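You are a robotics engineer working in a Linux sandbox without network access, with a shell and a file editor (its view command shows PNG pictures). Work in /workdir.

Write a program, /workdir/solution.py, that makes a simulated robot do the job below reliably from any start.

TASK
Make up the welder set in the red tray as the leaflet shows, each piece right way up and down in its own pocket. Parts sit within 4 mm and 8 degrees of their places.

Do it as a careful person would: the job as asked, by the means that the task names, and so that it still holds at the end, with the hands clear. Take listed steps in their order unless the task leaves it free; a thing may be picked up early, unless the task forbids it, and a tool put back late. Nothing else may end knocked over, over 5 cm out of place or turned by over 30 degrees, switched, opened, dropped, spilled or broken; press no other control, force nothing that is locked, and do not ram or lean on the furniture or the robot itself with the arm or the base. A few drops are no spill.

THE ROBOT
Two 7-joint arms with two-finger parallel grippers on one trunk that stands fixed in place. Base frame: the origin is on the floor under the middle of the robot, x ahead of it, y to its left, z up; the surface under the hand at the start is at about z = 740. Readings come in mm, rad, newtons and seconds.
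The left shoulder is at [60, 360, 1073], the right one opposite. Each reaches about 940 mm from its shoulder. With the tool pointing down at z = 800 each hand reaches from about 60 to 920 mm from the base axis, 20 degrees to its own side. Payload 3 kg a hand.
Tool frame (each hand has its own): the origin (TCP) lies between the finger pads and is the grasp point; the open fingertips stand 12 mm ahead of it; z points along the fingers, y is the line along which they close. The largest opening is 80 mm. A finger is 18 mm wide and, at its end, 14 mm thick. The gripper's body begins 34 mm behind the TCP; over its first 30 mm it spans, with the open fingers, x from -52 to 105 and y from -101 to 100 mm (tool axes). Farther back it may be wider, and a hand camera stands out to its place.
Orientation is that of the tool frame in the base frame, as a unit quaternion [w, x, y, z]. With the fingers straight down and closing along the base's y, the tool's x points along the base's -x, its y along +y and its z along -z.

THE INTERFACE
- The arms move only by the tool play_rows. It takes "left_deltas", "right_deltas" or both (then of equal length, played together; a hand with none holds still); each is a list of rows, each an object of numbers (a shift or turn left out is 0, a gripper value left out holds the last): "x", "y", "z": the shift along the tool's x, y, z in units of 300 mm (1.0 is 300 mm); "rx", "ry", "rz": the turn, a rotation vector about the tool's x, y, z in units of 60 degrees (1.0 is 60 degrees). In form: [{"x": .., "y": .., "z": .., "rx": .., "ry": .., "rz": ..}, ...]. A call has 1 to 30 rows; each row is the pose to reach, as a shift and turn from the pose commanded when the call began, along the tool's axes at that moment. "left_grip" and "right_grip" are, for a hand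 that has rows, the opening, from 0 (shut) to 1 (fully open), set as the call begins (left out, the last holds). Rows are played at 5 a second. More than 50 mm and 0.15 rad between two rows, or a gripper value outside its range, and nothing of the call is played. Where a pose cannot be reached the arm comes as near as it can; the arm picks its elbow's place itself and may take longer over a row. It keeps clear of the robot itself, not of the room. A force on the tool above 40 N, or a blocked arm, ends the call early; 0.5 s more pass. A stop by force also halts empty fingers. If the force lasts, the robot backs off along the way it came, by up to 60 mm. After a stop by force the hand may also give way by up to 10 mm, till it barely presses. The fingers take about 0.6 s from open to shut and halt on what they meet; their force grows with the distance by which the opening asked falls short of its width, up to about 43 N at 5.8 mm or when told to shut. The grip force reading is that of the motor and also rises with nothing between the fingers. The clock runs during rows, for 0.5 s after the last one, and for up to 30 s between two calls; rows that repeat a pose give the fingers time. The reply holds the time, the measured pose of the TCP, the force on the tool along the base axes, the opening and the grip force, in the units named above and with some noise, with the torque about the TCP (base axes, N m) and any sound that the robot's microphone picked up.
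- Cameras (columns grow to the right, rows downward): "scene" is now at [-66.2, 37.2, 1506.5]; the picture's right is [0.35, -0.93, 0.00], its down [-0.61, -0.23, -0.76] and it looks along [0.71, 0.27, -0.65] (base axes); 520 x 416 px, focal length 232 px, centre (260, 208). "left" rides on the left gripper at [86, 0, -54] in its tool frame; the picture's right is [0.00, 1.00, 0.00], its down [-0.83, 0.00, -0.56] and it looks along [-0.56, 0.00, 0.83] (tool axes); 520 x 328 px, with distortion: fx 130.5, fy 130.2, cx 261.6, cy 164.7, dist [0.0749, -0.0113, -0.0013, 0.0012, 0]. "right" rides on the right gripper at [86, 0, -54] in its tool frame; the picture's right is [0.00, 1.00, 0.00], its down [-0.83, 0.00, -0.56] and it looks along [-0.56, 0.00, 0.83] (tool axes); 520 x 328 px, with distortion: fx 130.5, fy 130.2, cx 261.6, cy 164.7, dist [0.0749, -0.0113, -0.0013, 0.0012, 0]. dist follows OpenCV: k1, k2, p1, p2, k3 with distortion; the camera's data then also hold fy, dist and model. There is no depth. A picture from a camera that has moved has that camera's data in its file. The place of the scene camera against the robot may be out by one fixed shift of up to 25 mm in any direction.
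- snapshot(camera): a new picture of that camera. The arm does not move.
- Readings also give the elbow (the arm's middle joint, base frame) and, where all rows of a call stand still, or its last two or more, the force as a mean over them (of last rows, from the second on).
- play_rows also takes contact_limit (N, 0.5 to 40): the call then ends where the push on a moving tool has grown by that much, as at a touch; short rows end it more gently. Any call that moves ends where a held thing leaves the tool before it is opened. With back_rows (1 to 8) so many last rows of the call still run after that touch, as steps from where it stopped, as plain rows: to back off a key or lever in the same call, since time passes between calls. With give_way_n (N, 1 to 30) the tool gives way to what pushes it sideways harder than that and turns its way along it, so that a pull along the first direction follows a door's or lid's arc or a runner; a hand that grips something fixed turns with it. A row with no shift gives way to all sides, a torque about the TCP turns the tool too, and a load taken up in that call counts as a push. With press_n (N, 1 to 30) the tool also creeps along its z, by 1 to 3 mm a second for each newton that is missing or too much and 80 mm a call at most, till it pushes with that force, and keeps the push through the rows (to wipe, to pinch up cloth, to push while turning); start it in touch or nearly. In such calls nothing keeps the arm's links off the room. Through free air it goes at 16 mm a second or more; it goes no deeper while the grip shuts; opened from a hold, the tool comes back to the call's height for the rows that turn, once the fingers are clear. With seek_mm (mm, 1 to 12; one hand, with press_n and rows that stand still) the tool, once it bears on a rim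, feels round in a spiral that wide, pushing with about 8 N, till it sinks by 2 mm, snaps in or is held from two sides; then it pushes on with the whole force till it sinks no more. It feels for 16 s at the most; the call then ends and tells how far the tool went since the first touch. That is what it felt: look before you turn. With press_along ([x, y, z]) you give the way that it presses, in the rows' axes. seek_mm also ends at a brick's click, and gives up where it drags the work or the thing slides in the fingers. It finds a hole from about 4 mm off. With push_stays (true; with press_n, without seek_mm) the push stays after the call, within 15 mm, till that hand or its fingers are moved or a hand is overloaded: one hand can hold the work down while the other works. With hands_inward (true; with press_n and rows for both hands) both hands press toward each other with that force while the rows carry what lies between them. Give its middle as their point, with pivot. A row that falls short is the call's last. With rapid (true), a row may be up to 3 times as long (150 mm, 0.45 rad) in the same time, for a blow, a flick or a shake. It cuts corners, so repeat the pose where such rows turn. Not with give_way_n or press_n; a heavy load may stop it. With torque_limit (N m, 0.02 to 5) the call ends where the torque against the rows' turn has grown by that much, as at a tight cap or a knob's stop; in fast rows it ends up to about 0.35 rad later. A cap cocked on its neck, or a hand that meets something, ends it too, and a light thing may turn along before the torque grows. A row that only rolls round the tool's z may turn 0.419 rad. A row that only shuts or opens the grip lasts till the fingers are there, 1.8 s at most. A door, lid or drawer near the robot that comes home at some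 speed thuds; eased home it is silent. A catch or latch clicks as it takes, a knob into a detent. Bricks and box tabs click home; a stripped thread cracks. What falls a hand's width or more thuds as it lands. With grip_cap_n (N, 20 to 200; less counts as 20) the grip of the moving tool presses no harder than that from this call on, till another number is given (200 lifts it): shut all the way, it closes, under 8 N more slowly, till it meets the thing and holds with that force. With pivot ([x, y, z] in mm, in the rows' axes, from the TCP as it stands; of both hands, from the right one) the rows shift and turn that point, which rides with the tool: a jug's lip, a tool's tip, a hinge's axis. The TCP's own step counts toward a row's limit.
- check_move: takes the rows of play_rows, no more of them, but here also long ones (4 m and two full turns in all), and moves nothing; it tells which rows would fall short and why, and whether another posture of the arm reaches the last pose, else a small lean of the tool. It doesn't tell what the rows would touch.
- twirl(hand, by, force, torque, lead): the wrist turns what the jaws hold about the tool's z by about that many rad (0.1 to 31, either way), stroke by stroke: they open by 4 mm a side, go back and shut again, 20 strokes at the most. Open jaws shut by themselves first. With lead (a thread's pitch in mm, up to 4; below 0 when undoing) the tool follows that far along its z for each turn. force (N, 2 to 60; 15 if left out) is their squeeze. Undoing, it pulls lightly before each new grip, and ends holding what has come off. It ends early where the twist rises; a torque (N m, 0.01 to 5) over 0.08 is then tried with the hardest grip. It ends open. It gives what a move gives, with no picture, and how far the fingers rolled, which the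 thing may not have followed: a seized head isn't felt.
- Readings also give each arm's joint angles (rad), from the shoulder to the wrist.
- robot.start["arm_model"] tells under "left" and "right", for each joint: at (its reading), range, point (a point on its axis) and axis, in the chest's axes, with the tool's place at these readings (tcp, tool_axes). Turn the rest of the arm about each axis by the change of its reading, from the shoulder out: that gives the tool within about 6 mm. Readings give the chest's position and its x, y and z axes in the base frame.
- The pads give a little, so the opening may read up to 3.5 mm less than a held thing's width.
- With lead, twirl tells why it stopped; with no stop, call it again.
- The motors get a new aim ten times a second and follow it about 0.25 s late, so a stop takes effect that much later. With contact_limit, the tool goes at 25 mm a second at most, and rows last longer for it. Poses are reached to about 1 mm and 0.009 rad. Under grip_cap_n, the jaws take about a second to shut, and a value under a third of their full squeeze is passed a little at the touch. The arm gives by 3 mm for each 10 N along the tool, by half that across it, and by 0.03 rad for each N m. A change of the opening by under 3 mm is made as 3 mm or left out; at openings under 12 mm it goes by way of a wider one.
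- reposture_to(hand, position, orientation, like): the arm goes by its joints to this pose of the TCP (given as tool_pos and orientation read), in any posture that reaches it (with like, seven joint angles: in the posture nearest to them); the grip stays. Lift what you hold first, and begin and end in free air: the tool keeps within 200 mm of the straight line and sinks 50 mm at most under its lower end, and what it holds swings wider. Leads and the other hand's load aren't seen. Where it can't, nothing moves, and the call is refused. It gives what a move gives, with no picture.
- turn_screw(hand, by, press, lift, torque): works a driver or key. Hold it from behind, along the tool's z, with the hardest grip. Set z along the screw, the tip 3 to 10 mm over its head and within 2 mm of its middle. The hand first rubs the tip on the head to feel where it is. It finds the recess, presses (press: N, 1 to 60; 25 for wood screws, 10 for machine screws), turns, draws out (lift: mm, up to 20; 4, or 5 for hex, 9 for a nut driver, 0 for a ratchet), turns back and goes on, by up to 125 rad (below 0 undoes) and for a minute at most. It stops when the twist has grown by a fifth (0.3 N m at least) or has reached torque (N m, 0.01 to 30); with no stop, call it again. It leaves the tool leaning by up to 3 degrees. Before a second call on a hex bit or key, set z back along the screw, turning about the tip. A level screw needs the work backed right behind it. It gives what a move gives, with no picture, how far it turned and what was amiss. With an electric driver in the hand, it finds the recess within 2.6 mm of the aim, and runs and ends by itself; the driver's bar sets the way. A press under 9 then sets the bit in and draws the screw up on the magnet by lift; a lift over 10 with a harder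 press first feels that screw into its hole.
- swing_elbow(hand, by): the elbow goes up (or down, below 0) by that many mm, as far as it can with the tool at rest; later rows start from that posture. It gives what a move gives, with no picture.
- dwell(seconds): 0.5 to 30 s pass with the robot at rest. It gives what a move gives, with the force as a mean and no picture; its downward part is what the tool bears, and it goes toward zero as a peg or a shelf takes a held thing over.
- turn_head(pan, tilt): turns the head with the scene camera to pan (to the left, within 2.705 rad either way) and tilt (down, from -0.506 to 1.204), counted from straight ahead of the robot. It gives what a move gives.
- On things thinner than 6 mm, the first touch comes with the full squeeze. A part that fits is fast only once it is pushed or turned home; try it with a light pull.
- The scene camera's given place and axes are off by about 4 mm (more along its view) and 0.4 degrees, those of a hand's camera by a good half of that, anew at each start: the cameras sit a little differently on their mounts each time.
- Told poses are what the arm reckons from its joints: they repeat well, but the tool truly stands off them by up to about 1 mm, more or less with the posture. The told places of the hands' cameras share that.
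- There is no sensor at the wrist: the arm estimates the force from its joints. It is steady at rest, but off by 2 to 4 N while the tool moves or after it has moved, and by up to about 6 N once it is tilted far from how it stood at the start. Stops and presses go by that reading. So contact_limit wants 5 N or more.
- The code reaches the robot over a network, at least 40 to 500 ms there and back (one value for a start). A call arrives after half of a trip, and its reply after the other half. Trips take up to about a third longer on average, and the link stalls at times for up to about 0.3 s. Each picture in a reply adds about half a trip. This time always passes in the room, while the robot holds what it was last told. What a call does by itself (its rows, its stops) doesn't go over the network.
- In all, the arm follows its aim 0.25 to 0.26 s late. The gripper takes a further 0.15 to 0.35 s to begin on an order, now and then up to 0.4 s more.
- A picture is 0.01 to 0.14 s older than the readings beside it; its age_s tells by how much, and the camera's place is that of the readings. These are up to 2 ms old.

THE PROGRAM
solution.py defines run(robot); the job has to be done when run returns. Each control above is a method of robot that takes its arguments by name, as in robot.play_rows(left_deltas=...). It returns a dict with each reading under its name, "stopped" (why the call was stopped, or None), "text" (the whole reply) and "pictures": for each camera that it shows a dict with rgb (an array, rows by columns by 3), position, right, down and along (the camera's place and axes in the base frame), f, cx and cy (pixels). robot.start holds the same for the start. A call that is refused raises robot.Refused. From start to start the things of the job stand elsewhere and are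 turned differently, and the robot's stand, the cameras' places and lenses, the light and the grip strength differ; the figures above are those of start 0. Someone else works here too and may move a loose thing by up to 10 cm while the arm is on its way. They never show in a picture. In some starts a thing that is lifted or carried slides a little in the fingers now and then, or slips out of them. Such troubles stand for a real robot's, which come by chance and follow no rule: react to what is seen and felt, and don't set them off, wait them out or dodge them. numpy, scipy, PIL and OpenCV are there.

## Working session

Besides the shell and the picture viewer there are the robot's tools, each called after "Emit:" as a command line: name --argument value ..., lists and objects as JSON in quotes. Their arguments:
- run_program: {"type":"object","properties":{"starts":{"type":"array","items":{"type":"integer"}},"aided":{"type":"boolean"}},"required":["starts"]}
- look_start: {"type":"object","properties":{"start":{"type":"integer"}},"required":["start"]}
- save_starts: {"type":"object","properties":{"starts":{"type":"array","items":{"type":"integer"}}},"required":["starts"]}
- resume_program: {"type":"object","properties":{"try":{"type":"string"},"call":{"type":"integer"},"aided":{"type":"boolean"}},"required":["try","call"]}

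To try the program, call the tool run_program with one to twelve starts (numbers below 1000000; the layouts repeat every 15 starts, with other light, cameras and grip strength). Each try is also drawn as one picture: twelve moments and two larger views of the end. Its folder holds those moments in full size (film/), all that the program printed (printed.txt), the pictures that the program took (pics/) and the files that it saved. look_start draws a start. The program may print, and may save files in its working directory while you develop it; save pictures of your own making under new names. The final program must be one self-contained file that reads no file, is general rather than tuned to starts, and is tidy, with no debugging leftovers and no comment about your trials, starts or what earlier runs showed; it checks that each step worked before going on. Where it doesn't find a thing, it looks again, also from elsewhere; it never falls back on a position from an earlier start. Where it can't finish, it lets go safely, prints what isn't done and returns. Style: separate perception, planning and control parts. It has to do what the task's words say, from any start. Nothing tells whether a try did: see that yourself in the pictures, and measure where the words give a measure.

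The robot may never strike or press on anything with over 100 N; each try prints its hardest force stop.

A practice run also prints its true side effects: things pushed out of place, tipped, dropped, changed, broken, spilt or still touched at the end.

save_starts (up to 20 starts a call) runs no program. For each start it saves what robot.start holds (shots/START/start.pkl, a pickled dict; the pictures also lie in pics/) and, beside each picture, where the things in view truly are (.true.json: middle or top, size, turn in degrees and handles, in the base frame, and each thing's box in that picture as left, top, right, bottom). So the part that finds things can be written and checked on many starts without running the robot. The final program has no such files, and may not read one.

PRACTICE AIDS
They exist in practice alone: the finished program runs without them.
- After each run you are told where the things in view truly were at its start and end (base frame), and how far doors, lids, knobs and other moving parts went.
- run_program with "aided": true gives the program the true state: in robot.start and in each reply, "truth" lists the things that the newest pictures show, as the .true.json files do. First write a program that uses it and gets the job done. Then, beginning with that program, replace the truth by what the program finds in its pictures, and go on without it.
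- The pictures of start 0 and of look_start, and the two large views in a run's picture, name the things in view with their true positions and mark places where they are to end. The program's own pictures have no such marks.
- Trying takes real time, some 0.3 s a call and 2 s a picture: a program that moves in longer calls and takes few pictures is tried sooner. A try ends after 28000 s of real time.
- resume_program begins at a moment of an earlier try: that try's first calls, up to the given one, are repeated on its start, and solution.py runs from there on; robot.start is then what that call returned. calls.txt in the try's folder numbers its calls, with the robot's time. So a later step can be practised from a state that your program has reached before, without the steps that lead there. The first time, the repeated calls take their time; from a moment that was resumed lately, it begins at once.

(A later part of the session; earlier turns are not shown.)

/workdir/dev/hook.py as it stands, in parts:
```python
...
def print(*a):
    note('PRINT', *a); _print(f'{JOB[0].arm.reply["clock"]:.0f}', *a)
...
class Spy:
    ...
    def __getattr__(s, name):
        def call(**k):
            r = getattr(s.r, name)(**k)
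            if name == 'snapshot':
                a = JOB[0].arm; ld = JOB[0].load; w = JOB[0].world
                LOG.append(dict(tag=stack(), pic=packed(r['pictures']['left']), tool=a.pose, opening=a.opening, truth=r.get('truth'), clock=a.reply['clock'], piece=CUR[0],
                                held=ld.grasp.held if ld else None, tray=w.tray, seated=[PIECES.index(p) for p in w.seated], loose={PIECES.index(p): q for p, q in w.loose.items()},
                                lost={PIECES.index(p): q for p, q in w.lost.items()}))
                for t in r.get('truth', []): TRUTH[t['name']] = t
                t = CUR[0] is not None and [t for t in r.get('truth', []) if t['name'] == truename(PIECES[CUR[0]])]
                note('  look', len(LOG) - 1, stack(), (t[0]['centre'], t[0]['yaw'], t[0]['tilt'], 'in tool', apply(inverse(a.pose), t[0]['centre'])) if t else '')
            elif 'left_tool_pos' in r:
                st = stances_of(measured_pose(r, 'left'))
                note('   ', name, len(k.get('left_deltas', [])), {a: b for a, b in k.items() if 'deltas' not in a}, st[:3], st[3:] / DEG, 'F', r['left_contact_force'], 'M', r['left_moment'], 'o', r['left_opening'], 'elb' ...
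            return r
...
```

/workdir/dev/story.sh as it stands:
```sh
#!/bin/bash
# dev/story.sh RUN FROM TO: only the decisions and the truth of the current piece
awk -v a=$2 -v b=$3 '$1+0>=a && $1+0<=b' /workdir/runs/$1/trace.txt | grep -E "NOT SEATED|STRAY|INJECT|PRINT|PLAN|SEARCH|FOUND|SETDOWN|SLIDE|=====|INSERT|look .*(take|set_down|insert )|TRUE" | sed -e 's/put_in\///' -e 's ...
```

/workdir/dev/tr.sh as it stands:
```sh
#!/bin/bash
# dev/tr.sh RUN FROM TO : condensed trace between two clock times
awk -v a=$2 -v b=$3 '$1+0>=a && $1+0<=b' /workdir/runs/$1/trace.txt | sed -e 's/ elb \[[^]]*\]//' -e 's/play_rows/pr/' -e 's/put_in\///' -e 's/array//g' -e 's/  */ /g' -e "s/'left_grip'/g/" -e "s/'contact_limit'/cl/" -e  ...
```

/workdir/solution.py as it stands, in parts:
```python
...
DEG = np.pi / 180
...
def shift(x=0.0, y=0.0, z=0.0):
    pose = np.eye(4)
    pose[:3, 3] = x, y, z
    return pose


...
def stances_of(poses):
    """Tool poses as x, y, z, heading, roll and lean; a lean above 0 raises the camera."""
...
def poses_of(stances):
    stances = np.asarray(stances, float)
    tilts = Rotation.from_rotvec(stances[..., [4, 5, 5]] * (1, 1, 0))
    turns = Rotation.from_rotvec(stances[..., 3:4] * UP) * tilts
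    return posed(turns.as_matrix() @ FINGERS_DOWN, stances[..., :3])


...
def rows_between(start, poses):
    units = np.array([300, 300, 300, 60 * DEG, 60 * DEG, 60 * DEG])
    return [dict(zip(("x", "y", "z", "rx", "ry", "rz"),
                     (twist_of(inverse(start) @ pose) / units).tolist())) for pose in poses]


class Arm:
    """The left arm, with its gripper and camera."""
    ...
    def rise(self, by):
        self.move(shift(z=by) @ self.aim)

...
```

Emit:
run_program --starts '[15,18,20,28]' --aided true

```text
start 15: the program crashed; ended at 681 s after 426 calls; force stops 0; side effects: none; picture: runs/023_start15/film.png
truly, at the start (base frame, mm): moulded set tray middle [610.0, 371.0, 752.0], turned -89.0 degrees; twenty millimetre socket die middle [726.0, -5.0, 754.0], turned 95.0 degrees; twenty millimetre spigot die middle [435.0, 377.0, 755.0], turned -40.0 degrees; twenty-five millimetre socket die middle [528.0, 54.0, 755.0], turned -78.0 degrees; twenty-five millimetre spigot die middle [817.0, 91.0, 756.0], turned 130.0 degrees; thirty-two millimetre socket die middle [666.0, 155.0, 756.0], turned -28.0 degrees; thirty-two millimetre spigot die middle [433.0, 227.0, 757.0], turned -45.0 degrees; forty millimetre socket die middle [447.0, 108.0, 758.0], turned -118.0 degrees; forty millimetre spigot die middle [499.0, -17.0, 759.0], turned 162.0 degrees; tested pipe welder middle [743.0, 669.0, 768.0], turned -1.0 degrees; welder stand middle [456.0, 745.0, 759.0], turned -58.0 degrees; wax marker middle [785.0, 796.0, 748.0], turned -86.0 degrees; round tape measure middle [350.0, 475.0, 751.0], turned -47.0 degrees; ceramic spacer middle [552.0, -95.0, 752.0], turned -90.0 degrees; ceramic spacer middle [500.0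, -95.0, 752.0], turned -90.0 degrees; short spacer middle [605.0, -80.0, 747.0], turned -90.0 degrees
truly, at the end (base frame, mm): moulded set tray middle [610.0, 371.0, 752.0], turned -89.0 degrees; twenty millimetre socket die middle [580.0, 504.0, 766.0], turned 91.0 degrees; twenty millimetre spigot die middle [520.0, 503.0, 769.0], turned -45.0 degrees; twenty-five millimetre socket die middle [581.0, 450.0, 767.0], turned -79.0 degrees; twenty-five millimetre spigot die middle [521.0, 449.0, 770.0], turned 153.0 degrees; thirty-two millimetre socket die middle [582.0, 388.0, 768.0], turned -29.0 degrees; thirty-two millimetre spigot die middle [523.0, 387.0, 771.0], turned -45.0 degrees; forty millimetre socket die middle [584.0, 318.0, 770.0], turned -119.0 degrees; forty millimetre spigot die middle [524.0, 317.0, 773.0], turned 158.0 degrees; tested pipe welder middle [743.0, 669.0, 768.0], turned -1.0 degrees; welder stand middle [456.0, 745.0, 759.0], turned -58.0 degrees; wax marker middle [785.0, 796.0, 748.0], turned -86.0 degrees; round tape measure middle [360.0, 522.0, 751.0], turned -72.0 degrees; mounting flange middle [515.0, -655.0, 747.0], turned -90.0 degrees; heat shield middle [510.0, -225.0, 747.0], turned -90.0 degrees
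194 32 mm socket die: it has slid in the fingers.
500 tape measure: the arm fell short.
506 tape measure: the arm fell short.
511 tape measure: the arm fell short.
517 tape measure: the arm fell short.
522 tape measure: the arm fell short.
528 tape measure: the arm fell short.
533 tape measure: the arm fell short.
539 tape measure: the arm fell short.
544 tape measure: the arm fell short.
550 tape measure: the arm fell short.
555 tape measure: the arm fell short.
560 tape measure: the arm fell short.
566 tape measure: the arm fell short.
571 tape measure: the arm fell short.
577 tape measure: the arm fell short.
582 tape measure: the arm fell short.
588 tape measure: the arm fell short.
593 tape measure: the arm fell short.
598 tape measure: the arm fell short.
604 tape measure: the arm fell short.
609 tape measure: the arm fell short.
616 tape measure: the arm fell short.
621 tape measure: the arm fell short.
626 tape measure: the arm fell short.
632 tape measure: the arm fell short.
640 tape measure: the arm fell short.
645 tape measure: the arm fell short.
650 tape measure: the arm fell short.
657 tape measure: the arm fell short.
662 tape measure: the arm fell short.
668 tape measure: the arm fell short.
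668 Stopped: the tape measure cannot be put down.
681 Stopped: the arm fell short.
681 Not done: tape measure, wax marker, welder stand, pipe welder.
Traceback (most recent call last):
  File "solution.py", line 2153, in run
    raise SystemError('development build with deliberate drops')
SystemError: development build with deliberate drops

start 18: the program crashed; ended at 3028 s after 1094 calls; force stops 0; side effects: none; picture: runs/023_start18/film.png
truly, at the start (base frame, mm): moulded set tray middle [616.0, 384.0, 752.0], turned -84.0 degrees; twenty millimetre socket die middle [624.0, 127.0, 754.0], turned 46.0 degrees; twenty millimetre spigot die middle [770.0, 7.0, 755.0], turned 81.0 degrees; twenty-five millimetre socket die middle [435.0, 144.0, 755.0], turned 53.0 degrees; twenty-five millimetre spigot die middle [687.0, 117.0, 756.0], turned -83.0 degrees; thirty-two millimetre socket die middle [679.0, 42.0, 756.0], turned -166.0 degrees; thirty-two millimetre spigot die middle [347.0, 116.0, 757.0], turned 76.0 degrees; forty millimetre socket die middle [517.0, 94.0, 758.0], turned -157.0 degrees; forty millimetre spigot die middle [541.0, -17.0, 759.0], turned 48.0 degrees; tested pipe welder middle [620.0, 630.0, 768.0], turned 0.0 degrees; welder stand middle [570.0, 756.0, 759.0], turned -18.0 degrees; wax marker middle [657.0, 859.0, 748.0], turned -76.0 degrees; round tape measure middle [403.0, 485.0, 751.0], turned 62.0 degrees; ceramic spacer middle [500.0, -95.0, 752.0], turned -90.0 degrees; ceramic spacer middle [552.0, -95.0, 752.0], turned -90.0 degrees; short spacer middle [605.0, -80.0, 747.0], turned -90.0 degrees
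truly, at the end (base frame, mm): moulded set tray middle [616.0, 384.0, 752.0], turned -84.0 degrees; twenty millimetre socket die middle [575.0, 514.0, 766.0], turned 42.0 degrees; twenty millimetre spigot die middle [515.0, 508.0, 769.0], turned -147.0 degrees; twenty-five millimetre socket die middle [581.0, 460.0, 767.0], turned 56.0 degrees; twenty-five millimetre spigot die middle [521.0, 455.0, 770.0], turned -81.0 degrees; thirty-two millimetre socket die middle [587.0, 399.0, 768.0], turned 59.0 degrees; thirty-two millimetre spigot die middle [527.0, 392.0, 771.0], turned 58.0 degrees; forty millimetre socket die middle [595.0, 330.0, 770.0], turned -148.0 degrees; forty millimetre spigot die middle [535.0, 324.0, 773.0], turned 47.0 degrees; tested pipe welder middle [674.0, 389.0, 776.0], turned -84.0 degrees; welder stand middle [412.0, 172.0, 759.0], turned -104.0 degrees; wax marker middle [570.0, 231.0, 765.0], turned -84.0 degrees; round tape measure middle [633.0, 495.0, 765.0], turned 58.0 degrees; leaflet middle [877.0, 377.0, 873.0], turned -91.0 degrees; mounting flange middle [515.0, -655.0, 747.0], turned -90.0 degrees; heat shield middle [510.0, -225.0, 747.0], turned -90.0 degrees
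066 welder stand: the arm fell short.
1074 welder stand: the arm fell short.
1081 welder stand: the arm fell short.
1089 welder stand: the arm fell short.
1096 welder stand: the arm fell short.
1104 welder stand: the arm fell short.
1111 welder stand: the arm fell short.
1119 welder stand: the arm fell short.
1126 welder stand: the arm fell short.
1134 welder stand: the arm fell short.
1479 32 mm spigot die: the fingers met something on the way down.
1549 32 mm spigot die: something has been moved.
1989 32 mm spigot die: the fingers met something on the way down.
2323 32 mm spigot die: the fingers met something on the way down.
2519 welder stand: the arm was stopped in row 21 (left hand): the arm was blocked (arm near the robot's body); the commanded pose is now the measured one.
2527 welder stand: the arm fell short.
2534 welder stand: the arm fell short.
2541 welder stand: the arm fell short.
2548 welder stand: the arm fell short.
2556 welder stand: the arm fell short.
2569 welder stand: the arm fell short.
2585 welder stand: the arm fell short.
2596 welder stand: the arm fell short.
2604 welder stand: the arm fell short.
2614 welder stand: the arm fell short.
2622 welder stand: the arm fell short.
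2634 welder stand: the arm fell short.
2647 welder stand: the arm fell short.
2655 welder stand: the arm fell short.
2664 welder stand: the arm fell short.
2797 40 mm spigot die: something is in the way on the table.
2872 welder stand: the arm fell short.
2881 welder stand: the arm fell short.
2888 welder stand: the arm fell short.
2896 welder stand: the arm fell short.
2904 welder stand: the arm fell short.
2912 welder stand: the arm fell short.
2920 welder stand: the arm fell short.
2928 welder stand: the arm fell short.
2936 welder stand: the arm fell short.
2944 welder stand: the arm fell short.
2952 welder stand: the arm fell short.
2960 welder stand: the arm fell short.
2967 welder stand: the arm fell short.
2976 welder stand: the arm fell short.
2983 welder stand: the arm fell short.
2991 welder stand: the arm fell short.
3028 Not done: welder stand.
Traceback (most recent call last):
  File "solution.py", line 2153, in run
    raise SystemError('development build with deliberate drops')
SystemError: development build with deliberate drops

start 20: the program crashed; ended at 2479 s after 1103 calls; force stops 0; side effects: none; picture: runs/023_start20/film.png
truly, at the start (base frame, mm): moulded set tray middle [619.0, 361.0, 752.0], turned -84.0 degrees; twenty millimetre socket die middle [584.0, 94.0, 754.0], turned 68.0 degrees; twenty millimetre spigot die middle [415.0, 227.0, 755.0], turned 131.0 degrees; twenty-five millimetre socket die middle [355.0, 313.0, 755.0], turned 121.0 degrees; twenty-five millimetre spigot die middle [833.0, 76.0, 756.0], turned 101.0 degrees; thirty-two millimetre socket die middle [600.0, 27.0, 756.0], turned 105.0 degrees; thirty-two millimetre spigot die middle [452.0, 71.0, 757.0], turned 113.0 degrees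; forty millimetre socket die middle [694.0, 140.0, 758.0], turned 0.0 degrees; forty millimetre spigot die middle [710.0, 66.0, 759.0], turned -20.0 degrees; tested pipe welder middle [609.0, 630.0, 768.0], turned 7.0 degrees; welder stand middle [576.0, 778.0, 759.0], turned -28.0 degrees; wax marker middle [712.0, 787.0, 748.0], turned 151.0 degrees; round tape measure middle [382.0, 577.0, 751.0], turned 118.0 degrees; ceramic spacer middle [500.0, -95.0, 752.0], turned -90.0 degrees; ceramic spacer middle [552.0, -95.0, 752.0], turned -90.0 degrees; short spacer middle [605.0, -80.0, 747.0], turned -90.0 degrees
truly, at the end (base frame, mm): moulded set tray middle [619.0, 361.0, 752.0], turned -84.0 degrees; twenty millimetre socket die middle [577.0, 490.0, 766.0], turned 69.0 degrees; twenty millimetre spigot die middle [517.0, 485.0, 769.0], turned 151.0 degrees; twenty-five millimetre socket die middle [584.0, 437.0, 767.0], turned 108.0 degrees; twenty-five millimetre spigot die middle [524.0, 431.0, 770.0], turned 73.0 degrees; thirty-two millimetre socket die middle [591.0, 376.0, 768.0], turned 85.0 degrees; thirty-two millimetre spigot die middle [530.0, 369.0, 771.0], turned 120.0 degrees; forty millimetre socket die middle [598.0, 306.0, 770.0], turned -7.0 degrees; forty millimetre spigot die middle [538.0, 299.0, 773.0], turned -16.0 degrees; tested pipe welder middle [677.0, 366.0, 776.0], turned -84.0 degrees; welder stand middle [570.0, 243.0, 769.0], turned -84.0 degrees; wax marker middle [574.0, 206.0, 765.0], turned -84.0 degrees; round tape measure middle [635.0, 471.0, 765.0], turned -105.0 degrees; leaflet middle [874.0, 369.0, 873.0], turned -90.0 degrees; mounting flange middle [515.0, -655.0, 747.0], turned -90.0 degrees; heat shield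 middle [510.0, -225.0, 747.0], turned -90.0 degrees
432 25 mm spigot die: it slipped out of the fingers.
565 32 mm spigot die: something has been moved.
761 tape measure: it has slid in the fingers.
936 wax marker: it slipped out of the fingers.
1101 welder stand: there is no way to take it.
1752 The welder stand is nowhere to be seen.
1968 32 mm spigot die: the fingers met something on the way down.
2044 32 mm spigot die: it has slid in the fingers.
2075 32 mm spigot die: it does not go into its pocket.
2105 32 mm spigot die: it does not go into its pocket.
2133 32 mm spigot die: it does not go into its pocket.
2162 32 mm spigot die: it does not go into its pocket.
2169 32 mm spigot die: it slipped out of the fingers.
2213 32 mm spigot die: it does not go into its pocket.
2244 32 mm spigot die: it does not go into its pocket.
2274 32 mm spigot die: it does not go into its pocket.
2479 The welder set is made up.
Traceback (most recent call last):
  File "solution.py", line 2153, in run
    raise SystemError('development build with deliberate drops')
SystemError: development build with deliberate drops

start 28: the program crashed; ended at 2441 s after 894 calls; force stops 0; side effects: none; picture: runs/023_start28/film.png
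truly, at the start (base frame, mm): moulded set tray middle [555.0, 380.0, 752.0], turned -86.0 degrees; twenty millimetre socket die middle [719.0, -38.0, 754.0], turned -110.0 degrees; twenty millimetre spigot die middle [329.0, 269.0, 755.0], turned 1.0 degrees; twenty-five millimetre socket die middle [678.0, 150.0, 755.0], turned -149.0 degrees; twenty-five millimetre spigot die middle [599.0, -27.0, 756.0], turned -67.0 degrees; thirty-two millimetre socket die middle [653.0, 46.0, 756.0], turned 163.0 degrees; thirty-two millimetre spigot die middle [448.0, 63.0, 757.0], turned -127.0 degrees; forty millimetre socket die middle [443.0, -24.0, 758.0], turned -87.0 degrees; forty millimetre spigot die middle [527.0, 93.0, 759.0], turned 41.0 degrees; tested pipe welder middle [620.0, 630.0, 768.0], turned 0.0 degrees; welder stand middle [533.0, 798.0, 759.0], turned 163.0 degrees; wax marker middle [666.0, 768.0, 748.0], turned 36.0 degrees; round tape measure middle [401.0, 647.0, 751.0], turned 126.0 degrees; ceramic spacer middle [552.0, -95.0, 752.0], turned -90.0 degrees; short spacer middle [605.0, -80.0, 747.0], turned -90.0 degrees; ceramic spacer middle [500.0, -95.0, 752.0], turned -90.0 degrees
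truly, at the end (base frame, mm): moulded set tray middle [556.0, 380.0, 752.0], turned -85.0 degrees; twenty millimetre socket die middle [517.0, 511.0, 766.0], turned -114.0 degrees; twenty millimetre spigot die middle [457.0, 507.0, 769.0], turned -4.0 degrees; twenty-five millimetre socket die middle [523.0, 458.0, 767.0], turned -145.0 degrees; twenty-five millimetre spigot die middle [462.0, 453.0, 770.0], turned -66.0 degrees; thirty-two millimetre socket die middle [527.0, 395.0, 768.0], turned 168.0 degrees; thirty-two millimetre spigot die middle [468.0, 391.0, 771.0], turned -112.0 degrees; forty millimetre socket die middle [532.0, 327.0, 770.0], turned -156.0 degrees; forty millimetre spigot die middle [474.0, 321.0, 773.0], turned 33.0 degrees; tested pipe welder middle [615.0, 385.0, 776.0], turned -85.0 degrees; welder stand middle [450.0, 95.0, 759.0], turned 113.0 degrees; wax marker middle [507.0, 227.0, 765.0], turned 95.0 degrees; round tape measure middle [575.0, 490.0, 765.0], turned 123.0 degrees; leaflet middle [879.0, 343.0, 873.0], turned -90.0 degrees; mounting flange middle [515.0, -655.0, 747.0], turned -90.0 degrees; heat shield middle [510.0, -225.0, 747.0], turned -90.0 degrees
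lder stand: there is no way to take it.
1353 welder stand: there is no way to take it.
1376 welder stand: there is no way to take it.
1399 welder stand: there is no way to take it.
1422 welder stand: there is no way to take it.
1444 welder stand: there is no way to take it.
1468 welder stand: there is no way to take it.
1491 welder stand: there is no way to take it.
1515 welder stand: there is no way to take it.
1536 welder stand: there is no way to take it.
1559 welder stand: there is no way to take it.
1582 welder stand: there is no way to take it.
1686 welder stand: there is no way to take it.
1715 welder stand: there is no way to take it.
1737 welder stand: there is no way to take it.
1760 welder stand: there is no way to take it.
1781 welder stand: there is no way to take it.
1801 welder stand: there is no way to take it.
1820 welder stand: there is no way to take it.
1842 welder stand: there is no way to take it.
1865 welder stand: there is no way to take it.
1888 welder stand: there is no way to take it.
1912 welder stand: there is no way to take it.
1932 welder stand: there is no way to take it.
1954 welder stand: there is no way to take it.
1976 welder stand: there is no way to take it.
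1997 welder stand: there is no way to take it.
2018 welder stand: there is no way to take it.
2080 welder stand: there is no way to take it.
2108 welder stand: there is no way to take it.
2129 welder stand: there is no way to take it.
2149 welder stand: there is no way to take it.
2170 welder stand: there is no way to take it.
2191 welder stand: there is no way to take it.
2212 welder stand: there is no way to take it.
2235 welder stand: there is no way to take it.
2258 welder stand: there is no way to take it.
2281 welder stand: there is no way to take it.
2303 welder stand: there is no way to take it.
2325 welder stand: there is no way to take it.
2347 welder stand: there is no way to take it.
2370 welder stand: there is no way to take it.
2390 welder stand: there is no way to take it.
2410 welder stand: there is no way to take it.
2441 Not done: welder stand.
Traceback (most recent call last):
  File "solution.py", line 2153, in run
    raise SystemError('development build with deliberate drops')
SystemError: development build with deliberate drops
```

```bash
cd /workdir; dev/tr.sh 023_start15 470 520 220 | grep -v "fit " | head -50
```

```text
 476.0 pr 29 {g: 0.925} [418.8 483.4 829.5] [-146.5 -0.1 49.9] F [-1.5, 0.3, -1.6] M [-0.03, 0.07, 0.18] o 73.9 
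 482.4 pr 3 {g: 0.925} [418.5 482.8 793.3] [-146.5 0.1 49.9] F [-1.6, 1.7, -0.8] M [-0.21, 0.22, 0.22] o 73.9 
 483.7 look 72 take/check_piece ([422.0, 486.0, 751.0], -98.0, 180, 'in tool', ([-29.3, -0.8, 30.8]))
 483.7 pr 2 {} [418.5 482.9 793.2] [-146.5 -0.1 49.9] F [-1.6, 1.7, -0.9] M [-0.21, 0.21, 0.22] o 73.9 
 485.0 pr 7 {cl: 8} [419.5 483.1 759.4] [-146.5 -0.1 49.9] F [-0.5, 1.8, -0.5] M [-0.12, 0.2, 0.26] o 73.9 
 487.0 pr 1 {g: 0.0} [419.4 483. 759.5] [-146.4 0.1 49.8] F [-0.5, 1.7, -0.6] M [-0.12, 0.2, 0.26] o 50.8 
 488.8 look 73 take ([422.0, 485.0, 751.0], -98.0, 180, 'in tool', ([-4.4, -0.2, 8. ]))
 488.8 SETDOWN [395.5 579.5 767.3] tilt 96 drop -3.9
 488.8 pr 4 {} [419.1 483.1 814.5] [-146.4 0.1 49.8] F [-1.5, 0.4, -2.7] M [0.26, 0.05, 0.05] o 50.8 
 490.9 pr 16 {} [407.1 530.3 814.6] [-133.5 0.1 8.2] F [-0.2, 1.1, -0.4] M [0.07, -0.12, 0.03] o 50.8 
 494.7 pr 16 {} [402.7 542.9 812.9] [-129.8 0.2 -2.6] F [0.5, 0.2, -1.6] M [0.09, -0.08, -0.02] o 50.8 
 496.8 swing_elbow 0 {'hand': 'left', 'by': 300} [402.7 542.8 812.7] [-129.8 0.2 -2.6] F [0.5, 0.1, -1.6] M [0.1, -0.07, -0.02] o 50.8 
 497.7 pr 12 {} [400.6 543.3 811.4] [-129.3 0.4 -3.2] F [0.6, 1.2, -1.4] M [0.07, -0.04, 0.0] o 50.8 
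 499.0 swing_elbow 0 {'hand': 'left', 'by': 300} [400.6 543.3 811.4] [-129.3 0.4 -3.2] F [0.7, 1.2, -1.3] M [0.07, -0.03, 0.01] o 50.8 
 499.9 PRINT tape measure: the arm fell short.
 499.9 SETDOWN [395.5 579.5 767.3] tilt 96 drop -3.9
 499.9 pr 2 {} [399.6 543.1 817.4] [-129.3 0.6 -2.8] F [0.3, 1.6, -1.8] M [-0.07, 0.0, -0.12] o 50.8 
 501.5 pr 12 {} [399.6 543.1 817.4] [-129.3 0.6 -2.8] F [0.3, 1.6, -1.8] M [-0.08, 0.0, -0.12] o 50.8 
 502.6 swing_elbow 0 {'hand': 'left', 'by': 300} [399.6 543.1 817.4] [-129.3 0.6 -2.8] F [0.3, 1.5, -1.8] M [-0.06, 0.0, -0.12] o 50.8 
 503.5 pr 12 {} [397.2 542.9 814.6] [-128.7 0.9 -3.5] F [0.0, 0.5, -1.5] M [0.1, 0.06, 0.06] o 50.8 
 504.7 swing_elbow 0 {'hand': 'left', 'by': 300} [397.5 543. 815.1] [-128.7 0.9 -3.5] F [0.1, 0.8, -1.3] M [0.06, 0.05, 0.04] o 50.8 
 505.7 PRINT tape measure: the arm fell short.
 505.7 SETDOWN [395.5 579.5 767.3] tilt 96 drop -3.9
 505.7 pr 2 {} [397.4 543.1 818.7] [-128.7 1.1 -3. ] F [0.1, 1.8, -1.7] M [-0.03, 0.01, -0.16] o 50.8 
 507.1 pr 12 {} [396.5 542.6 817.3] [-128.7 1.1 -3. ] F [0.4, 1.5, -1.6] M [-0.02, 0.09, -0.04] o 50.8 
 508.1 swing_elbow 0 {'hand': 'left', 'by': 300} [396.6 542.6 817.3] [-128.8 1.1 -3. ] F [0.4, 1.5, -1.7] M [-0.02, 0.08, -0.03] o 50.8 
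 509.1 pr 12 {} [394.2 542.9 814.9] [-128.3 1.4 -3.7] F [0.2, 1.2, -1.7] M [0.13, 0.11, 0.18] o 50.8 
 510.3 swing_elbow 0 {'hand': 'left', 'by': 300} [394.3 543. 815. ] [-128.3 1.4 -3.7] F [0.2, 1.2, -1.7] M [0.13, 0.12, 0.18] o 50.8 
 511.3 PRINT tape measure: the arm fell short.
 511.3 SETDOWN [395.5 579.5 767.3] tilt 96 drop -3.9
 511.3 pr 2 {} [394.4 542.9 818.5] [-128.3 1.4 -3.7] F [-0.5, 1.0, -2.3] M [0.26, 0.06, 0.03] o 50.8 
 512.7 pr 12 {} [392.9 543.3 817.2] [-128.3 1.4 -3.7] F [0.2, 1.1, -1.5] M [0.24, 0.11, 0.1] o 50.8 
 513.8 swing_elbow 0 {'hand': 'left', 'by': 300} [393. 543.3 817.3] [-128.3 1.4 -3.7] F [0.1, 1.0, -1.5] M [0.24, 0.1, 0.1] o 50.8 
 514.7 pr 12 {} [392.3 543.5 815.6] [-127.7 1.8 -3.9] F [0.2, 1.7, -1.9] M [0.08, 0.05, 0.11] o 50.8 
 516.0 swing_elbow 0 {'hand': 'left', 'by': 300} [392.3 543.5 815.6] [-127.7 1.8 -3.9] F [0.2, 1.6, -1.9] M [0.08, 0.04, 0.11] o 50.8 
 516.9 PRINT tape measure: the arm fell short.
 516.9 SETDOWN [395.5 579.5 767.3] tilt 96 drop -3.9
 516.9 pr 2 {} [391.5 543. 818. ] [-127.7 1.8 -3.9] F [0.0, 1.6, -1.4] M [0.06, -0.08, 0.0] o 50.8 
 518.3 pr 11 {} [390.6 542.9 816.9] [-127.7 2.3 -4.1] F [-0.1, 1.9, -2.0] M [0.05, -0.13, 0.11] o 50.8 
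 519.4 swing_elbow 0 {'hand': 'left', 'by': 300} [390.6 542.9 816.9] [-127.7 2.3 -4.1] F [-0.1, 1.9, -2.0] M [0.05, -0.12, 0.12] o 50.8 
```

```bash
cd /workdir && dev/story.sh 023_start18 900 1140 200 | head -40; dev/tr.sh 023_start18 1010 1045 200 | grep -v "fit " | head -40
```

```text
 910 NOT SEATED welder stand 3
 910 STRAY welder stand 3 views 0.42/38 [313.9 353.9 808.8] tilt 23 TRUE ([571, 345, 809], 6)
 936.6 STRAY welder stand 6 views 0.44/190 [196.3 363.7 768.9] tilt 55 TRUE ([571, 345, 809], 6)
 936.6 PLAN welder stand 18.9 False [214.9 365.1 779.6 64.9 29.5 27.8] open 64
 969.5 look 110 take/check_piece ([571, 345, 809], -85, 6
 969.5 PRINT welder stand: something has been moved.
 969.5 SEARCH welder stand [212. 363.7 758.1]
 989.3 NOT SEATED welder stand 3
 989.3 STRAY welder stand 3 views 0.46/155 [198.7 359.1 768.8] tilt 50 TRUE ([571, 345, 809], 6)
 1011.1 STRAY welder stand 6 views 0.49/259 [177.8 357.4 756.5] tilt 12 TRUE ([571, 345, 809], 6)
 1011.1 PLAN welder stand 23.5 False [179.1 314.5 766.7 -74.1 4.2 54.3] open 62
 1035.9 PRINT welder stand: the arm fell short.
 1035.9 PLAN welder stand 28.3 False [177.8 400.2 763.4 74.3 1.7 52.2] open 62
 1043.4 PRINT welder stand: the arm fell short.
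 1043.4 PLAN welder stand 27.5 False [179.1 314.5 766.7 -74.1 4.2 54.3] open 62
 1050.7 PRINT welder stand: the arm fell short.
 1050.7 PLAN welder stand 32.3 False [177.8 400.2 763.4 74.3 1.7 52.2] open 62
 1058.3 PRINT welder stand: the arm fell short.
 1058.3 PLAN welder stand 31.5 False [179.1 314.5 766.7 -74.1 4.2 54.3] open 62
 1065.9 PRINT welder stand: the arm fell short.
 1065.9 PLAN welder stand 36.3 False [177.8 400.2 763.4 74.3 1.7 52.2] open 62
 1073.6 PRINT welder stand: the arm fell short.
 1073.6 PLAN welder stand 35.5 False [179.1 314.5 766.7 -74.1 4.2 54.3] open 62
 1081 PRINT welder stand: the arm fell short.
 1081 PLAN welder stand 40.3 False [177.8 400.2 763.4 74.3 1.7 52.2] open 62
 1088.7 PRINT welder stand: the arm fell short.
 1088.7 PLAN welder stand 39.5 False [179.1 314.5 766.7 -74.1 4.2 54.3] open 62
 1096.2 PRINT welder stand: the arm fell short.
 1096.2 PLAN welder stand 44.3 False [177.8 400.2 763.4 74.3 1.7 52.2] open 62
 1103.5 PRINT welder stand: the arm fell short.
 1103.5 PLAN welder stand 43.5 False [179.1 314.5 766.7 -74.1 4.2 54.3] open 62
 1111 PRINT welder stand: the arm fell short.
 1111 PLAN welder stand 48.3 False [177.8 400.2 763.4 74.3 1.7 52.2] open 62
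 1118.7 PRINT welder stand: the arm fell short.
 1118.7 PLAN welder stand 47.5 False [179.1 314.5 766.7 -74.1 4.2 54.3] open 62
 1125.9 PRINT welder stand: the arm fell short.
 1125.9 PLAN welder stand 52.3 False [177.8 400.2 763.4 74.3 1.7 52.2] open 62
 1133.6 PRINT welder stand: the arm fell short.
 1133.6 ===== pipe welder
 1133.6 PLAN pipe welder 2.4 True [585.1 616.3 781.4 89.7 0. 0. ] open 80
 1011.1 look 116 search/look_for_strays/look_around ([571.0, 345.0, 809.0], -85.0, 6, 'in tool', ([ -75.4, -153.9, 41.7]))
 1011.1 STRAY welder stand 6 views 0.49/259 [177.8 357.4 756.5] tilt 12 TRUE ([571.0, 345.0, 809.0], 6)
 1011.1 PLAN welder stand 23.5 False [179.1 314.5 766.7 -74.1 4.2 54.3] open 62
 1011.1 pr 21 {g: 0.775} [264.3 306.4 842.7] [-5.5 2. 27.2] F [0.8, 0.4, -1.0] M [-0.16, 0.01, 0.2] o 61.7 
 1027.1 pr 21 {g: 0.775} [145.7 269.8 837.1] [-66. 4.1 51.1] F [-0.5, -1.2, -0.7] M [0.17, -0.39, 0.15] o 61.7 
 1031.5 swing_elbow 0 {'hand': 'left', 'by': 300} [145.2 269.4 837.1] [-66. 4. 51.2] F [-0.5, -1.2, -1.9] M [0.2, -0.14, 0.08] o 61.7 
 1033.2 pr 4 {g: 0.775} [145.2 269.3 837.1] [-66. 4. 51.2] F [-0.7, -1.2, -1.9] M [0.18, -0.14, 0.05] o 61.7 
 1034.6 swing_elbow 0 {'hand': 'left', 'by': 300} [145.2 269.3 837.1] [-66. 4. 51.2] F [-0.7, -1.2, -1.9] M [0.19, -0.13, 0.06] o 61.7 
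 1035.9 PRINT welder stand: the arm fell short.
 1035.9 PLAN welder stand 28.3 False [177.8 400.2 763.4 74.3 1.7 52.2] open 62
 1035.9 pr 16 {g: 0.775} [145.3 271.7 837. ] [-63.6 4. 51.1] F [-0.6, -2.0, -2.2] M [0.16, -0.2, 0.14] o 61.7 
 1039.4 swing_elbow 0 {'hand': 'left', 'by': 300} [145.4 271.7 837. ] [-63.6 4. 51.1] F [-0.6, -2.0, -2.2] M [0.15, -0.2, 0.14] o 61.7 
 1040.7 pr 16 {g: 0.775} [145.4 271.7 837. ] [-63.6 4. 51.1] F [-0.6, -1.9, -2.2] M [0.16, -0.19, 0.14] o 61.7 
 1042.1 swing_elbow 0 {'hand': 'left', 'by': 300} [145.4 271.7 837. ] [-63.6 4. 51.1] F [-0.6, -2.0, -2.1] M [0.16, -0.19, 0.15] o 61.7 
 1043.4 PRINT welder stand: the arm fell short.
 1043.4 PLAN welder stand 27.5 False [179.1 314.5 766.7 -74.1 4.2 54.3] open 62
 1043.4 pr 4 {g: 0.775} [145.4 271.7 837. ] [-63.6 4. 51.1] F [-0.5, -2.0, -2.1] M [0.15, -0.21, 0.14] o 61.7 
```

```bash
cd /workdir && dev/story.sh 023_start28 0 1400 170 | grep -vE "look |INSERT" | tail -32; echo; dev/story.sh 023_start20 1000 2480 170 | grep -vE "look |NOT SEATED" | head -90
```

```text
 1180.8 ===== welder stand
 1180.8 PLAN welder stand 0 True [535. 798.7 768.3 73.1 0. 0. ] open 62
 1208 INJECT welder stand short by 22 height 68
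 1209.2 PRINT welder stand: INJECTED drop.
 1209.2 SEARCH welder stand [504.9 276.4 807.8]
 1224.8 NOT SEATED welder stand 3
 1224.8 STRAY welder stand 3 views 0.51/247 [503.1 256.4 764.2] tilt 135 TRUE ([504, 260, 777], 90)
 1246.3 STRAY welder stand 6 views 0.57/582 [505.2 260.1 776.6] tilt 91 TRUE ([504, 260, 777], 90)
 1246.3 PLAN welder stand 21.8 False [488.2 264.8 794.5 5.9 22.6 -22.2] open 44
 1275.7 SETDOWN [447. 101.1 751.7] tilt 37 drop -1.9
 1285.5 PRINT welder stand: something is in the way on the table.
 1289.7 SEARCH welder stand [448.2 99.8 764.4]
 1307.2 NOT SEATED welder stand 3
 1307.2 STRAY welder stand 3 views 0.86/297 [451.1 94.8 758.8] tilt 0 TRUE ([450, 95, 759], 0)
 1307.2 PRINT welder stand: there is no way to take it.
 1307.2 SEARCH welder stand [451.1 94.8 739.8]
 1330.5 NOT SEATED welder stand 3
 1330.5 STRAY welder stand 3 views 0.87/295 [450.9 94.9 758.8] tilt 0 TRUE ([450, 95, 759], 0)
 1330.5 PRINT welder stand: there is no way to take it.
 1330.5 SEARCH welder stand [450.9 94.9 739.8]
 1353.1 NOT SEATED welder stand 3
 1353.1 STRAY welder stand 3 views 0.87/295 [450.9 95. 758.8] tilt 0 TRUE ([450, 95, 759], 0)
 1353.1 PRINT welder stand: there is no way to take it.
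 1353.1 SEARCH welder stand [450.9 95. 739.8]
 1375.8 NOT SEATED welder stand 3
 1375.8 STRAY welder stand 3 views 0.86/295 [450.9 95. 758.8] tilt 0 TRUE ([450, 95, 759], 0)
 1375.8 PRINT welder stand: there is no way to take it.
 1375.8 SEARCH welder stand [450.9 95. 739.8]
 1398.8 NOT SEATED welder stand 3
 1398.8 STRAY welder stand 3 views 0.86/295 [450.9 94.9 758.8] tilt 0 TRUE ([450, 95, 759], 0)
 1398.8 PRINT welder stand: there is no way to take it.
 1398.8 SEARCH welder stand [450.9 94.9 739.8]

 1022.8 ===== welder stand
 1022.8 PLAN welder stand 0 True [576.7 775.8 768.1 62.5 0. 0. ] open 62
 1054.3 INJECT welder stand tilted short by 147 height 121
 1055.5 PRINT welder stand: INJECTED drop.
 1055.5 SEARCH welder stand [569.9 397.4 860.9]
 1075.7 STRAY welder stand 3 views 0.41/34 [334.8 384.9 815.9] tilt 22 TRUE ([578, 410, 804], 8)
 1101.2 STRAY welder stand 6 views 0.43/176 [194.1 371.7 767. ] tilt 32 TRUE ([578, 410, 804], 8)
 1101.2 PRINT welder stand: there is no way to take it.
 1101.2 SEARCH welder stand [184. 371.8 750.9]
 1130.9 STRAY welder stand 3 views 0.33/169 [206.7 321.7 782.8] tilt 55 TRUE ([578, 410, 804], 8)
 1152.5 STRAY welder stand 6 views 0.26/265 [210.5 312.4 788.3] tilt 56 TRUE ([578, 410, 804], 8)
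 1179.4 STRAY welder stand 3 views 0.36/113 [211.4 343.9 793.4] tilt 95 TRUE ([578, 410, 804], 8)
 1200.2 STRAY welder stand 6 views 0.30/193 [211.3 310.1 791.8] tilt 58 TRUE ([578, 410, 804], 8)
 1219.4 STRAY welder stand 3 views 0.29/96 [217.4 42.8 789.5] tilt 50 TRUE ([578, 410, 804], 8)
 1244 STRAY welder stand 6 views 0.16/347 [201.7 186.5 787.7] tilt 27 TRUE ([578, 410, 804], 8)
 1272.9 STRAY welder stand 3 views 0.00/0 [380. 660. 759.] tilt 0 TRUE ([578, 410, 804], 8)
 1294.5 STRAY welder stand 3 views 0.33/22 [362.1 416.4 824.3] tilt 22 TRUE ([578, 410, 804], 8)
 1319.3 STRAY welder stand 6 views 0.30/165 [206.4 330.8 791.2] tilt 61 TRUE ([578, 410, 804], 8)
 1352.5 STRAY welder stand 3 views 0.32/57 [ 240.2 -164.4 804.2] tilt 92 TRUE ([578, 410, 804], 8)
 1374.9 STRAY welder stand 6 views 0.14/258 [ 220. -237.8 831.7] tilt 58 TRUE ([578, 410, 804], 8)
 1401.8 STRAY welder stand 3 views 0.31/24 [341.1 202.9 816.6] tilt 17 TRUE ([578, 410, 804], 8)
 1426.3 STRAY welder stand 6 views 0.26/108 [213.2 53.8 789.2] tilt 54 TRUE ([578, 410, 804], 8)
 1457.1 STRAY welder stand 3 views 0.14/26 [586.4 416.1 807.4] tilt 157 TRUE ([578, 410, 804], 8)
 1485.4 STRAY welder stand 3 views 0.28/23 [261.2 690.4 828.4] tilt 36 TRUE ([578, 410, 804], 8)
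 1509.5 STRAY welder stand 6 views 0.00/0 [261.2 690.4 847.4] tilt 0 TRUE ([578, 410, 804], 8)
 1531.7 STRAY welder stand 3 views -0.27/236 [647.8 -89.8 757.7] tilt 11 TRUE ([578, 410, 804], 8)
 1558.9 STRAY welder stand 3 views 0.26/69 [545.9 403.8 798.2] tilt 68 TRUE ([578, 410, 804], 8)
 1580.6 STRAY welder stand 6 views 0.25/191 [567.1 398.9 780.3] tilt 163 TRUE ([578, 410, 804], 8)
 1602.6 STRAY welder stand 3 views 0.23/25 [579.1 363.5 818. ] tilt 156 TRUE ([578, 410, 804], 8)
 1625.6 STRAY welder stand 6 views 0.32/146 [563.7 422. 800.1] tilt 65 TRUE ([578, 410, 804], 8)
 1652.9 STRAY welder stand 3 views 0.31/27 [645.8 687.4 773.2] tilt 130 TRUE ([578, 410, 804], 8)
 1675.7 STRAY welder stand 6 views 0.00/0 [645.8 687.4 792.2] tilt 0 TRUE ([578, 410, 804], 8)
 1695.4 STRAY welder stand 3 views 0.03/14 [674. 631.5 781.5] tilt 149 TRUE ([578, 410, 804], 8)
 1724.4 STRAY welder stand 3 views 0.13/62 [ 825.4 -215.7 789.9] tilt 35 TRUE ([578, 410, 804], 8)
 1752.4 STRAY welder stand 3 views -0.09/54 [1005.1 726. 790.8] tilt 88 TRUE ([578, 410, 804], 8)
 1752.4 PRINT The welder stand is nowhere to be seen.
 1752.4 ===== pipe welder
 1752.4 PLAN pipe welder 2.8 True [577.8 611.6 781.1 96.5 0. 0. ] open 80
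 1776.7 INJECT pipe welder short by 132 height 60
 1778.1 PRINT pipe welder: INJECTED drop.
 1778.1 SEARCH pipe welder [633.6 479.4 800.6]
 1794.8 STRAY pipe welder 3 views 0.72/685 [629.8 513.3 800.5] tilt 12 TRUE ([630, 514, 800], 12)
 1821.9 STRAY pipe welder 6 views 0.74/1241 [629.9 513.4 800.5] tilt 12 TRUE ([630, 514, 800], 12)
 1821.9 PLAN pipe welder 4.7 False [613.5 547.6 807.7 7.4 -11. 5.8] open 80
 1857.9 SETDOWN [630. 660. 739.6] tilt 0 drop -26.2
 1872.3 PLAN pipe welder 2 True [645. 692.2 781.1 -45.3 0. -0. ] open 80
 1879.4 INSERT drop 0.3 cost 0.4
 1909.5 ===== 32 mm spigot die
 1909.5 SEARCH 32 mm spigot die [530.5 368.4 753.6]
 1927 STRAY 32 mm spigot die 3 views 0.28/183 [532.9 366.5 785. ] tilt 47 TRUE ([527, 368, 776], 17)
 1944.8 STRAY 32 mm spigot die 6 views 0.47/368 [527. 368.7 775.5] tilt 19 TRUE ([527, 368, 776], 17)
 1944.8 PLAN 32 mm spigot die 1.1 False [525.3 368.2 782. 38.3 -4.8 -3.2] open 54
 1968.2 PRINT 32 mm spigot die: the fingers met something on the way down.
 1968.2 SEARCH 32 mm spigot die [525.3 368.2 782. ]
 1984.2 STRAY 32 mm spigot die 3 views 0.51/193 [526.2 368.1 776.7] tilt 22 TRUE ([526, 368, 776], 21)
 2005.2 STRAY 32 mm spigot die 6 views 0.46/365 [526. 368.3 776.3] tilt 22 TRUE ([526, 368, 776], 21)
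 2005.2 PLAN 32 mm spigot die 2.7 False [ 524.2 367.8 782.5 -162.8 0. 2.3] open 54
 2037.7 SETDOWN [420. 210. 739.6] tilt 0 drop -1.5
 2043.8 SLIDE [1.9 0. 5.2 0. 0. 0. ]
 2043.8 PRINT 32 mm spigot die: it has slid in the fingers.
 2043.8 SETDOWN [420. 210. 739.6] tilt 0 drop -7
 2051.1 PLAN 32 mm spigot die 0 True [418.3 208.6 765.6 -30. -0. 0. ] open 54
 2067.1 INSERT drop -1.7 cost 0.1
 2075.1 PRINT 32 mm spigot die: it does not go into its pocket.
 2075.1 SETDOWN [420. 210. 739.6] tilt 0 drop -11.7
 2087 PLAN 32 mm spigot die 0 True [420.8 210. 765.6 -0. -0. -0. ] open 54
 2097 INSERT drop -1.4 cost 0.1
 2105 PRINT 32 mm spigot die: it does not go into its pocket.
 2105 SETDOWN [420. 210. 739.6] tilt 0 drop -11.4
 2116.9 PLAN 32 mm spigot die 0 True [419.8 210.6 765.6 -0. 0. -0. ] open 54
 2124.7 INSERT drop -1 cost 0.1
 2133.1 PRINT 32 mm spigot die: it does not go into its pocket.
 2133.1 SETDOWN [420. 210. 739.6] tilt 0 drop -11
 2145.1 PLAN 32 mm spigot die 0 True [420.5 209.8 765.6 -0. 0. -0. ] open 54
 2153.5 INSERT drop -1.8 cost 0.1
 2161.7 PRINT 32 mm spigot die: it does not go into its pocket.
 2161.7 SETDOWN [420. 210. 739.6] tilt 0 drop -11.8
 2169 PRINT 32 mm spigot die: it slipped out of the fingers.
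 2169 SEARCH 32 mm spigot die [420.6 212.3 783.3]
 2184.9 STRAY 32 mm spigot die 3 views 0.75/176 [427.7 237. 757.1] tilt 0 TRUE ([428, 237, 757], 0)
 2184.9 PLAN 32 mm spigot die 0 True [427.7 237. 765.6 -24.5 0. 0. ] open 54
 2206.5 INSERT drop -2 cost 0
 2213.1 PRINT 32 mm spigot die: it does not go into its pocket.
 2213.1 SETDOWN [420. 210. 739.6] tilt 0 drop -12
 2225.4 PLAN 32 mm spigot die 0 True [420.7 209.6 765.6 -0. -0. -0. ] open 54
 2235.4 INSERT drop -1.3 cost 0.1
 2243.6 PRINT 32 mm spigot die: it does not go into its pocket.
 2243.6 SETDOWN [420. 210. 739.6] tilt 0 drop -11.3
 2255.8 PLAN 32 mm spigot die 0 True [420. 210. 765.6 -30. 0. -0. ] open 54
 2265.9 INSERT drop -1.9 cost 0
```

```bash
cd /workdir && ls runs/023_start15; head -c 600 runs/023_start15/calls.txt; grep -n " 4[6-9][0-9]\.[0-9] s\|  4[6-9][0-9]" runs/023_start15/calls.txt | head -30 | cut -c1-200; python3 - <<'E'
import pickle,glob
f=sorted(glob.glob('/workdir/shots/*/start.pkl'))[0]
S=pickle.load(open(f,'rb'))
import pprint; pprint.pprint(S['arm_model']['left'],width=160)
print([k for k in S])
E
awk '$1+0>=455 && $1+0<=500' runs/023_start15/trace.txt | grep -E "play_rows|swing" | sed 's/F \[.*elb/elb/' | cut -c1-200
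```

```text
calls.txt
film
film.png
log.pkl
pics
printed.txt
solution.py
trace.txt
1 5.6 s play_rows
2 6.8 s play_rows
3 10.1 s play_rows
4 10.2 s snapshot
5 14.0 s play_rows
6 14.1 s snapshot
7 17.6 s play_rows
8 17.8 s snapshot
9 22.1 s play_rows
10 26.4 s play_rows
11 26.5 s snapshot
12 29.6 s play_rows
13 29.8 s snapshot
14 33.1 s play_rows
15 33.2 s snapshot
16 37.0 s play_rows
17 37.1 s snapshot
18 47.5 s play_rows
19 47.6 s snapshot
20 53.8 s play_rows
21 53.9 s snapshot
22 60.0 s play_rows
23 60.2 s snapshot
24 81.1 s play_rows
25 82.1 s play_rows
26 82.3 s snapshot
27 83.6 s play_rows
28 85.7 s play_rows
29 87.4 s play_rows
30 87.5 s snapshot
31 89.6 s play_rows
32 250:250 460.2 s play_rows
251:251 460.4 s snapshot
252:252 476.0 s play_rows
253:253 482.4 s play_rows
254:254 483.7 s play_rows
255:255 483.8 s snapshot
256:256 485.0 s play_rows
257:257 487.0 s play_rows
258:258 488.8 s play_rows
259:259 488.9 s snapshot
260:260 490.9 s play_rows
261:261 494.7 s play_rows
262:262 496.8 s play_rows
263:263 497.7 s swing_elbow
264:264 499.0 s play_rows
265:265 499.9 s swing_elbow
{'at': [-0.23003, -0.61244, 0.03176, 2.86164, 0.02531, 0.89221, -0.22009],
 'axis': [[0.0, 0.0, -1.0],
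          [-0.228, 0.9737, 0.0],
          [0.5597, 0.131, -0.8183],
          [-0.2026, 0.9791, 0.0182],
          [-0.7599, -0.1689, 0.6277],
          [-0.2182, 0.9759, -0.0015],
          [-0.0004, 0.0015, 1.0]],
 'point': [[60.0, 360.0, 0.0],
           [60.0, 360.0, 0.0],
           [-116.9, 318.6, 258.6],
           [-50.6, 331.4, 306.0],
           [292.2, 405.6, 129.2],
           [292.2, 405.6, 129.2],
           [378.1, 424.7, 22.2]],
 'range': [[-2.86234, 2.86234], [-1.72788, 1.72788], [-2.86234, 2.86234], [0.10472, 3.03687], [-2.86234, 2.86234], [-0.57596, 3.12414], [-3.64774, 2.07694]],
 'slides': [False, False, False, False, False, False, False],
 'tcp': [378.2, 424.5, -77.8],
 'tool_axes': [[-1.0, 0.0001, -0.0004], [0.0001, 1.0, -0.0015], [0.0004, -0.0015, -1.0]]}
['stopped', 'text', 'clock', 'left_tool_pos', 'left_orientation', 'left_contact_force', 'left_moment', 'left_opening', 'left_finger_force', 'left_joint angles', 'left_elbow', 'right_tool_pos', 'right_orientation', 'right_contact_force', 'right_moment', 'right_opening', 'right_finger_force', 'right_joint angles', 'right_elbow', 'chest position', 'chest axes', 'head pan, tilt', 'pictures', 'arm_model']
  460.2     play_rows 29 {'left_grip': 0.925} [418.7 464.  840. ] [-34.1  -0.1  25. ] elb [ 180.  380. 1376.] 
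  476.0     play_rows 29 {'left_grip': 0.925} [418.8 483.4 829.5] [-146.5   -0.1   49.9] elb [ 162.  385. 1382.] 
  482.4     play_rows 3 {'left_grip': 0.925} [418.5 482.8 793.3] [-146.5    0.1   49.9] elb [ 208.  381. 1363.] 
  483.7     play_rows 2 {} [418.5 482.9 793.2] [-146.5   -0.1   49.9] elb [ 208.  381. 1363.] 
  485.0     play_rows 7 {'contact_limit': 8} [419.5 483.1 759.4] [-146.5   -0.1   49.9] elb [ 247.  380. 1340.] 
  487.0     play_rows 1 {'left_grip': 0.0} [419.4 483.  759.5] [-146.4    0.1   49.8] elb [ 247.  380. 1340.] 
  488.8     play_rows 4 {} [419.1 483.1 814.5] [-146.4    0.1   49.8] elb [ 182.  382. 1375.] 
  490.9     play_rows 16 {} [407.1 530.3 814.6] [-133.5    0.1    8.2] elb [ 261.  387. 1329.] 
  494.7     play_rows 16 {} [402.7 542.9 812.9] [-129.8    0.2   -2.6] elb [ 268.  447. 1309.] 
  496.8     swing_elbow 0 {'hand': 'left', 'by': 300} [402.7 542.8 812.7] [-129.8    0.2   -2.6] elb [ 268.  447. 1309.] 
  497.7     play_rows 12 {} [400.6 543.3 811.4] [-129.3    0.4   -3.2] elb [ 268.  450. 1308.] 
  499.0     swing_elbow 0 {'hand': 'left', 'by': 300} [400.6 543.3 811.4] [-129.3    0.4   -3.2] elb [ 268.  450. 1308.] 
  499.9     play_rows 2 {} [399.6 543.1 817.4] [-129.3    0.6   -2.8] elb [ 264.  448. 1313.] 
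```

```bash
cd /workdir && cat > dev/e10.py <<'E'

def run(robot):
    np.set_printoptions(precision=2, suppress=True, linewidth=200)
    a = Arm.__new__(Arm); a.robot, a.reply = robot, robot.start
    a.aim, a.doubt, a.hold, a.bumped = a.pose, a.READING_NOISE, None, False
    def show(t): print(t, stances_of(a.pose) / (1, 1, 1, DEG, DEG, DEG), np.array(a.reply['left_joint angles']), a.reply['left_elbow'])
    show('start')
    print(robot.start['text'][:500])
    goal = poses_of(np.array([395, 579, 815, -120 * DEG, 0, -34 * DEG]))
    r = robot.check_move(left_deltas=rows_between(a.aim, [goal])); print(r['text'][:900]); print([k for k in r])
    r = robot.check_move(left_deltas=rows_between(a.aim, [shift(z=150) @ a.aim])); print(r['text'][:900])
    try: a.rise(150)
    except Setback as e: print(e)
    show('risen')
    raise SystemError('experiment')
E
cat src/*.py dev/e10.py > solution.py; sed -i "s/'elb', np.array(r\['left_elbow'\]).round()/'J', np.array(r['left_joint angles'])/" dev/hook.py; sed -i "s/-e 's\/ elb \\\\\[\[^\]\]\*\\\\\]\/\/' //" dev/tr.sh; cat dev/tr.sh
```

```text
#!/bin/bash
# dev/tr.sh RUN FROM TO : condensed trace between two clock times
awk -v a=$2 -v b=$3 '$1+0>=a && $1+0<=b' /workdir/runs/$1/trace.txt | sed -e 's/play_rows/pr/' -e 's/put_in\///' -e 's/array//g' -e 's/  */ /g' -e "s/'left_grip'/g/" -e "s/'contact_limit'/cl/" -e 's/(left hand): the force on the tool changed by as much as was asked/TOUCH/' | cut -c1-${4:-230}
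```

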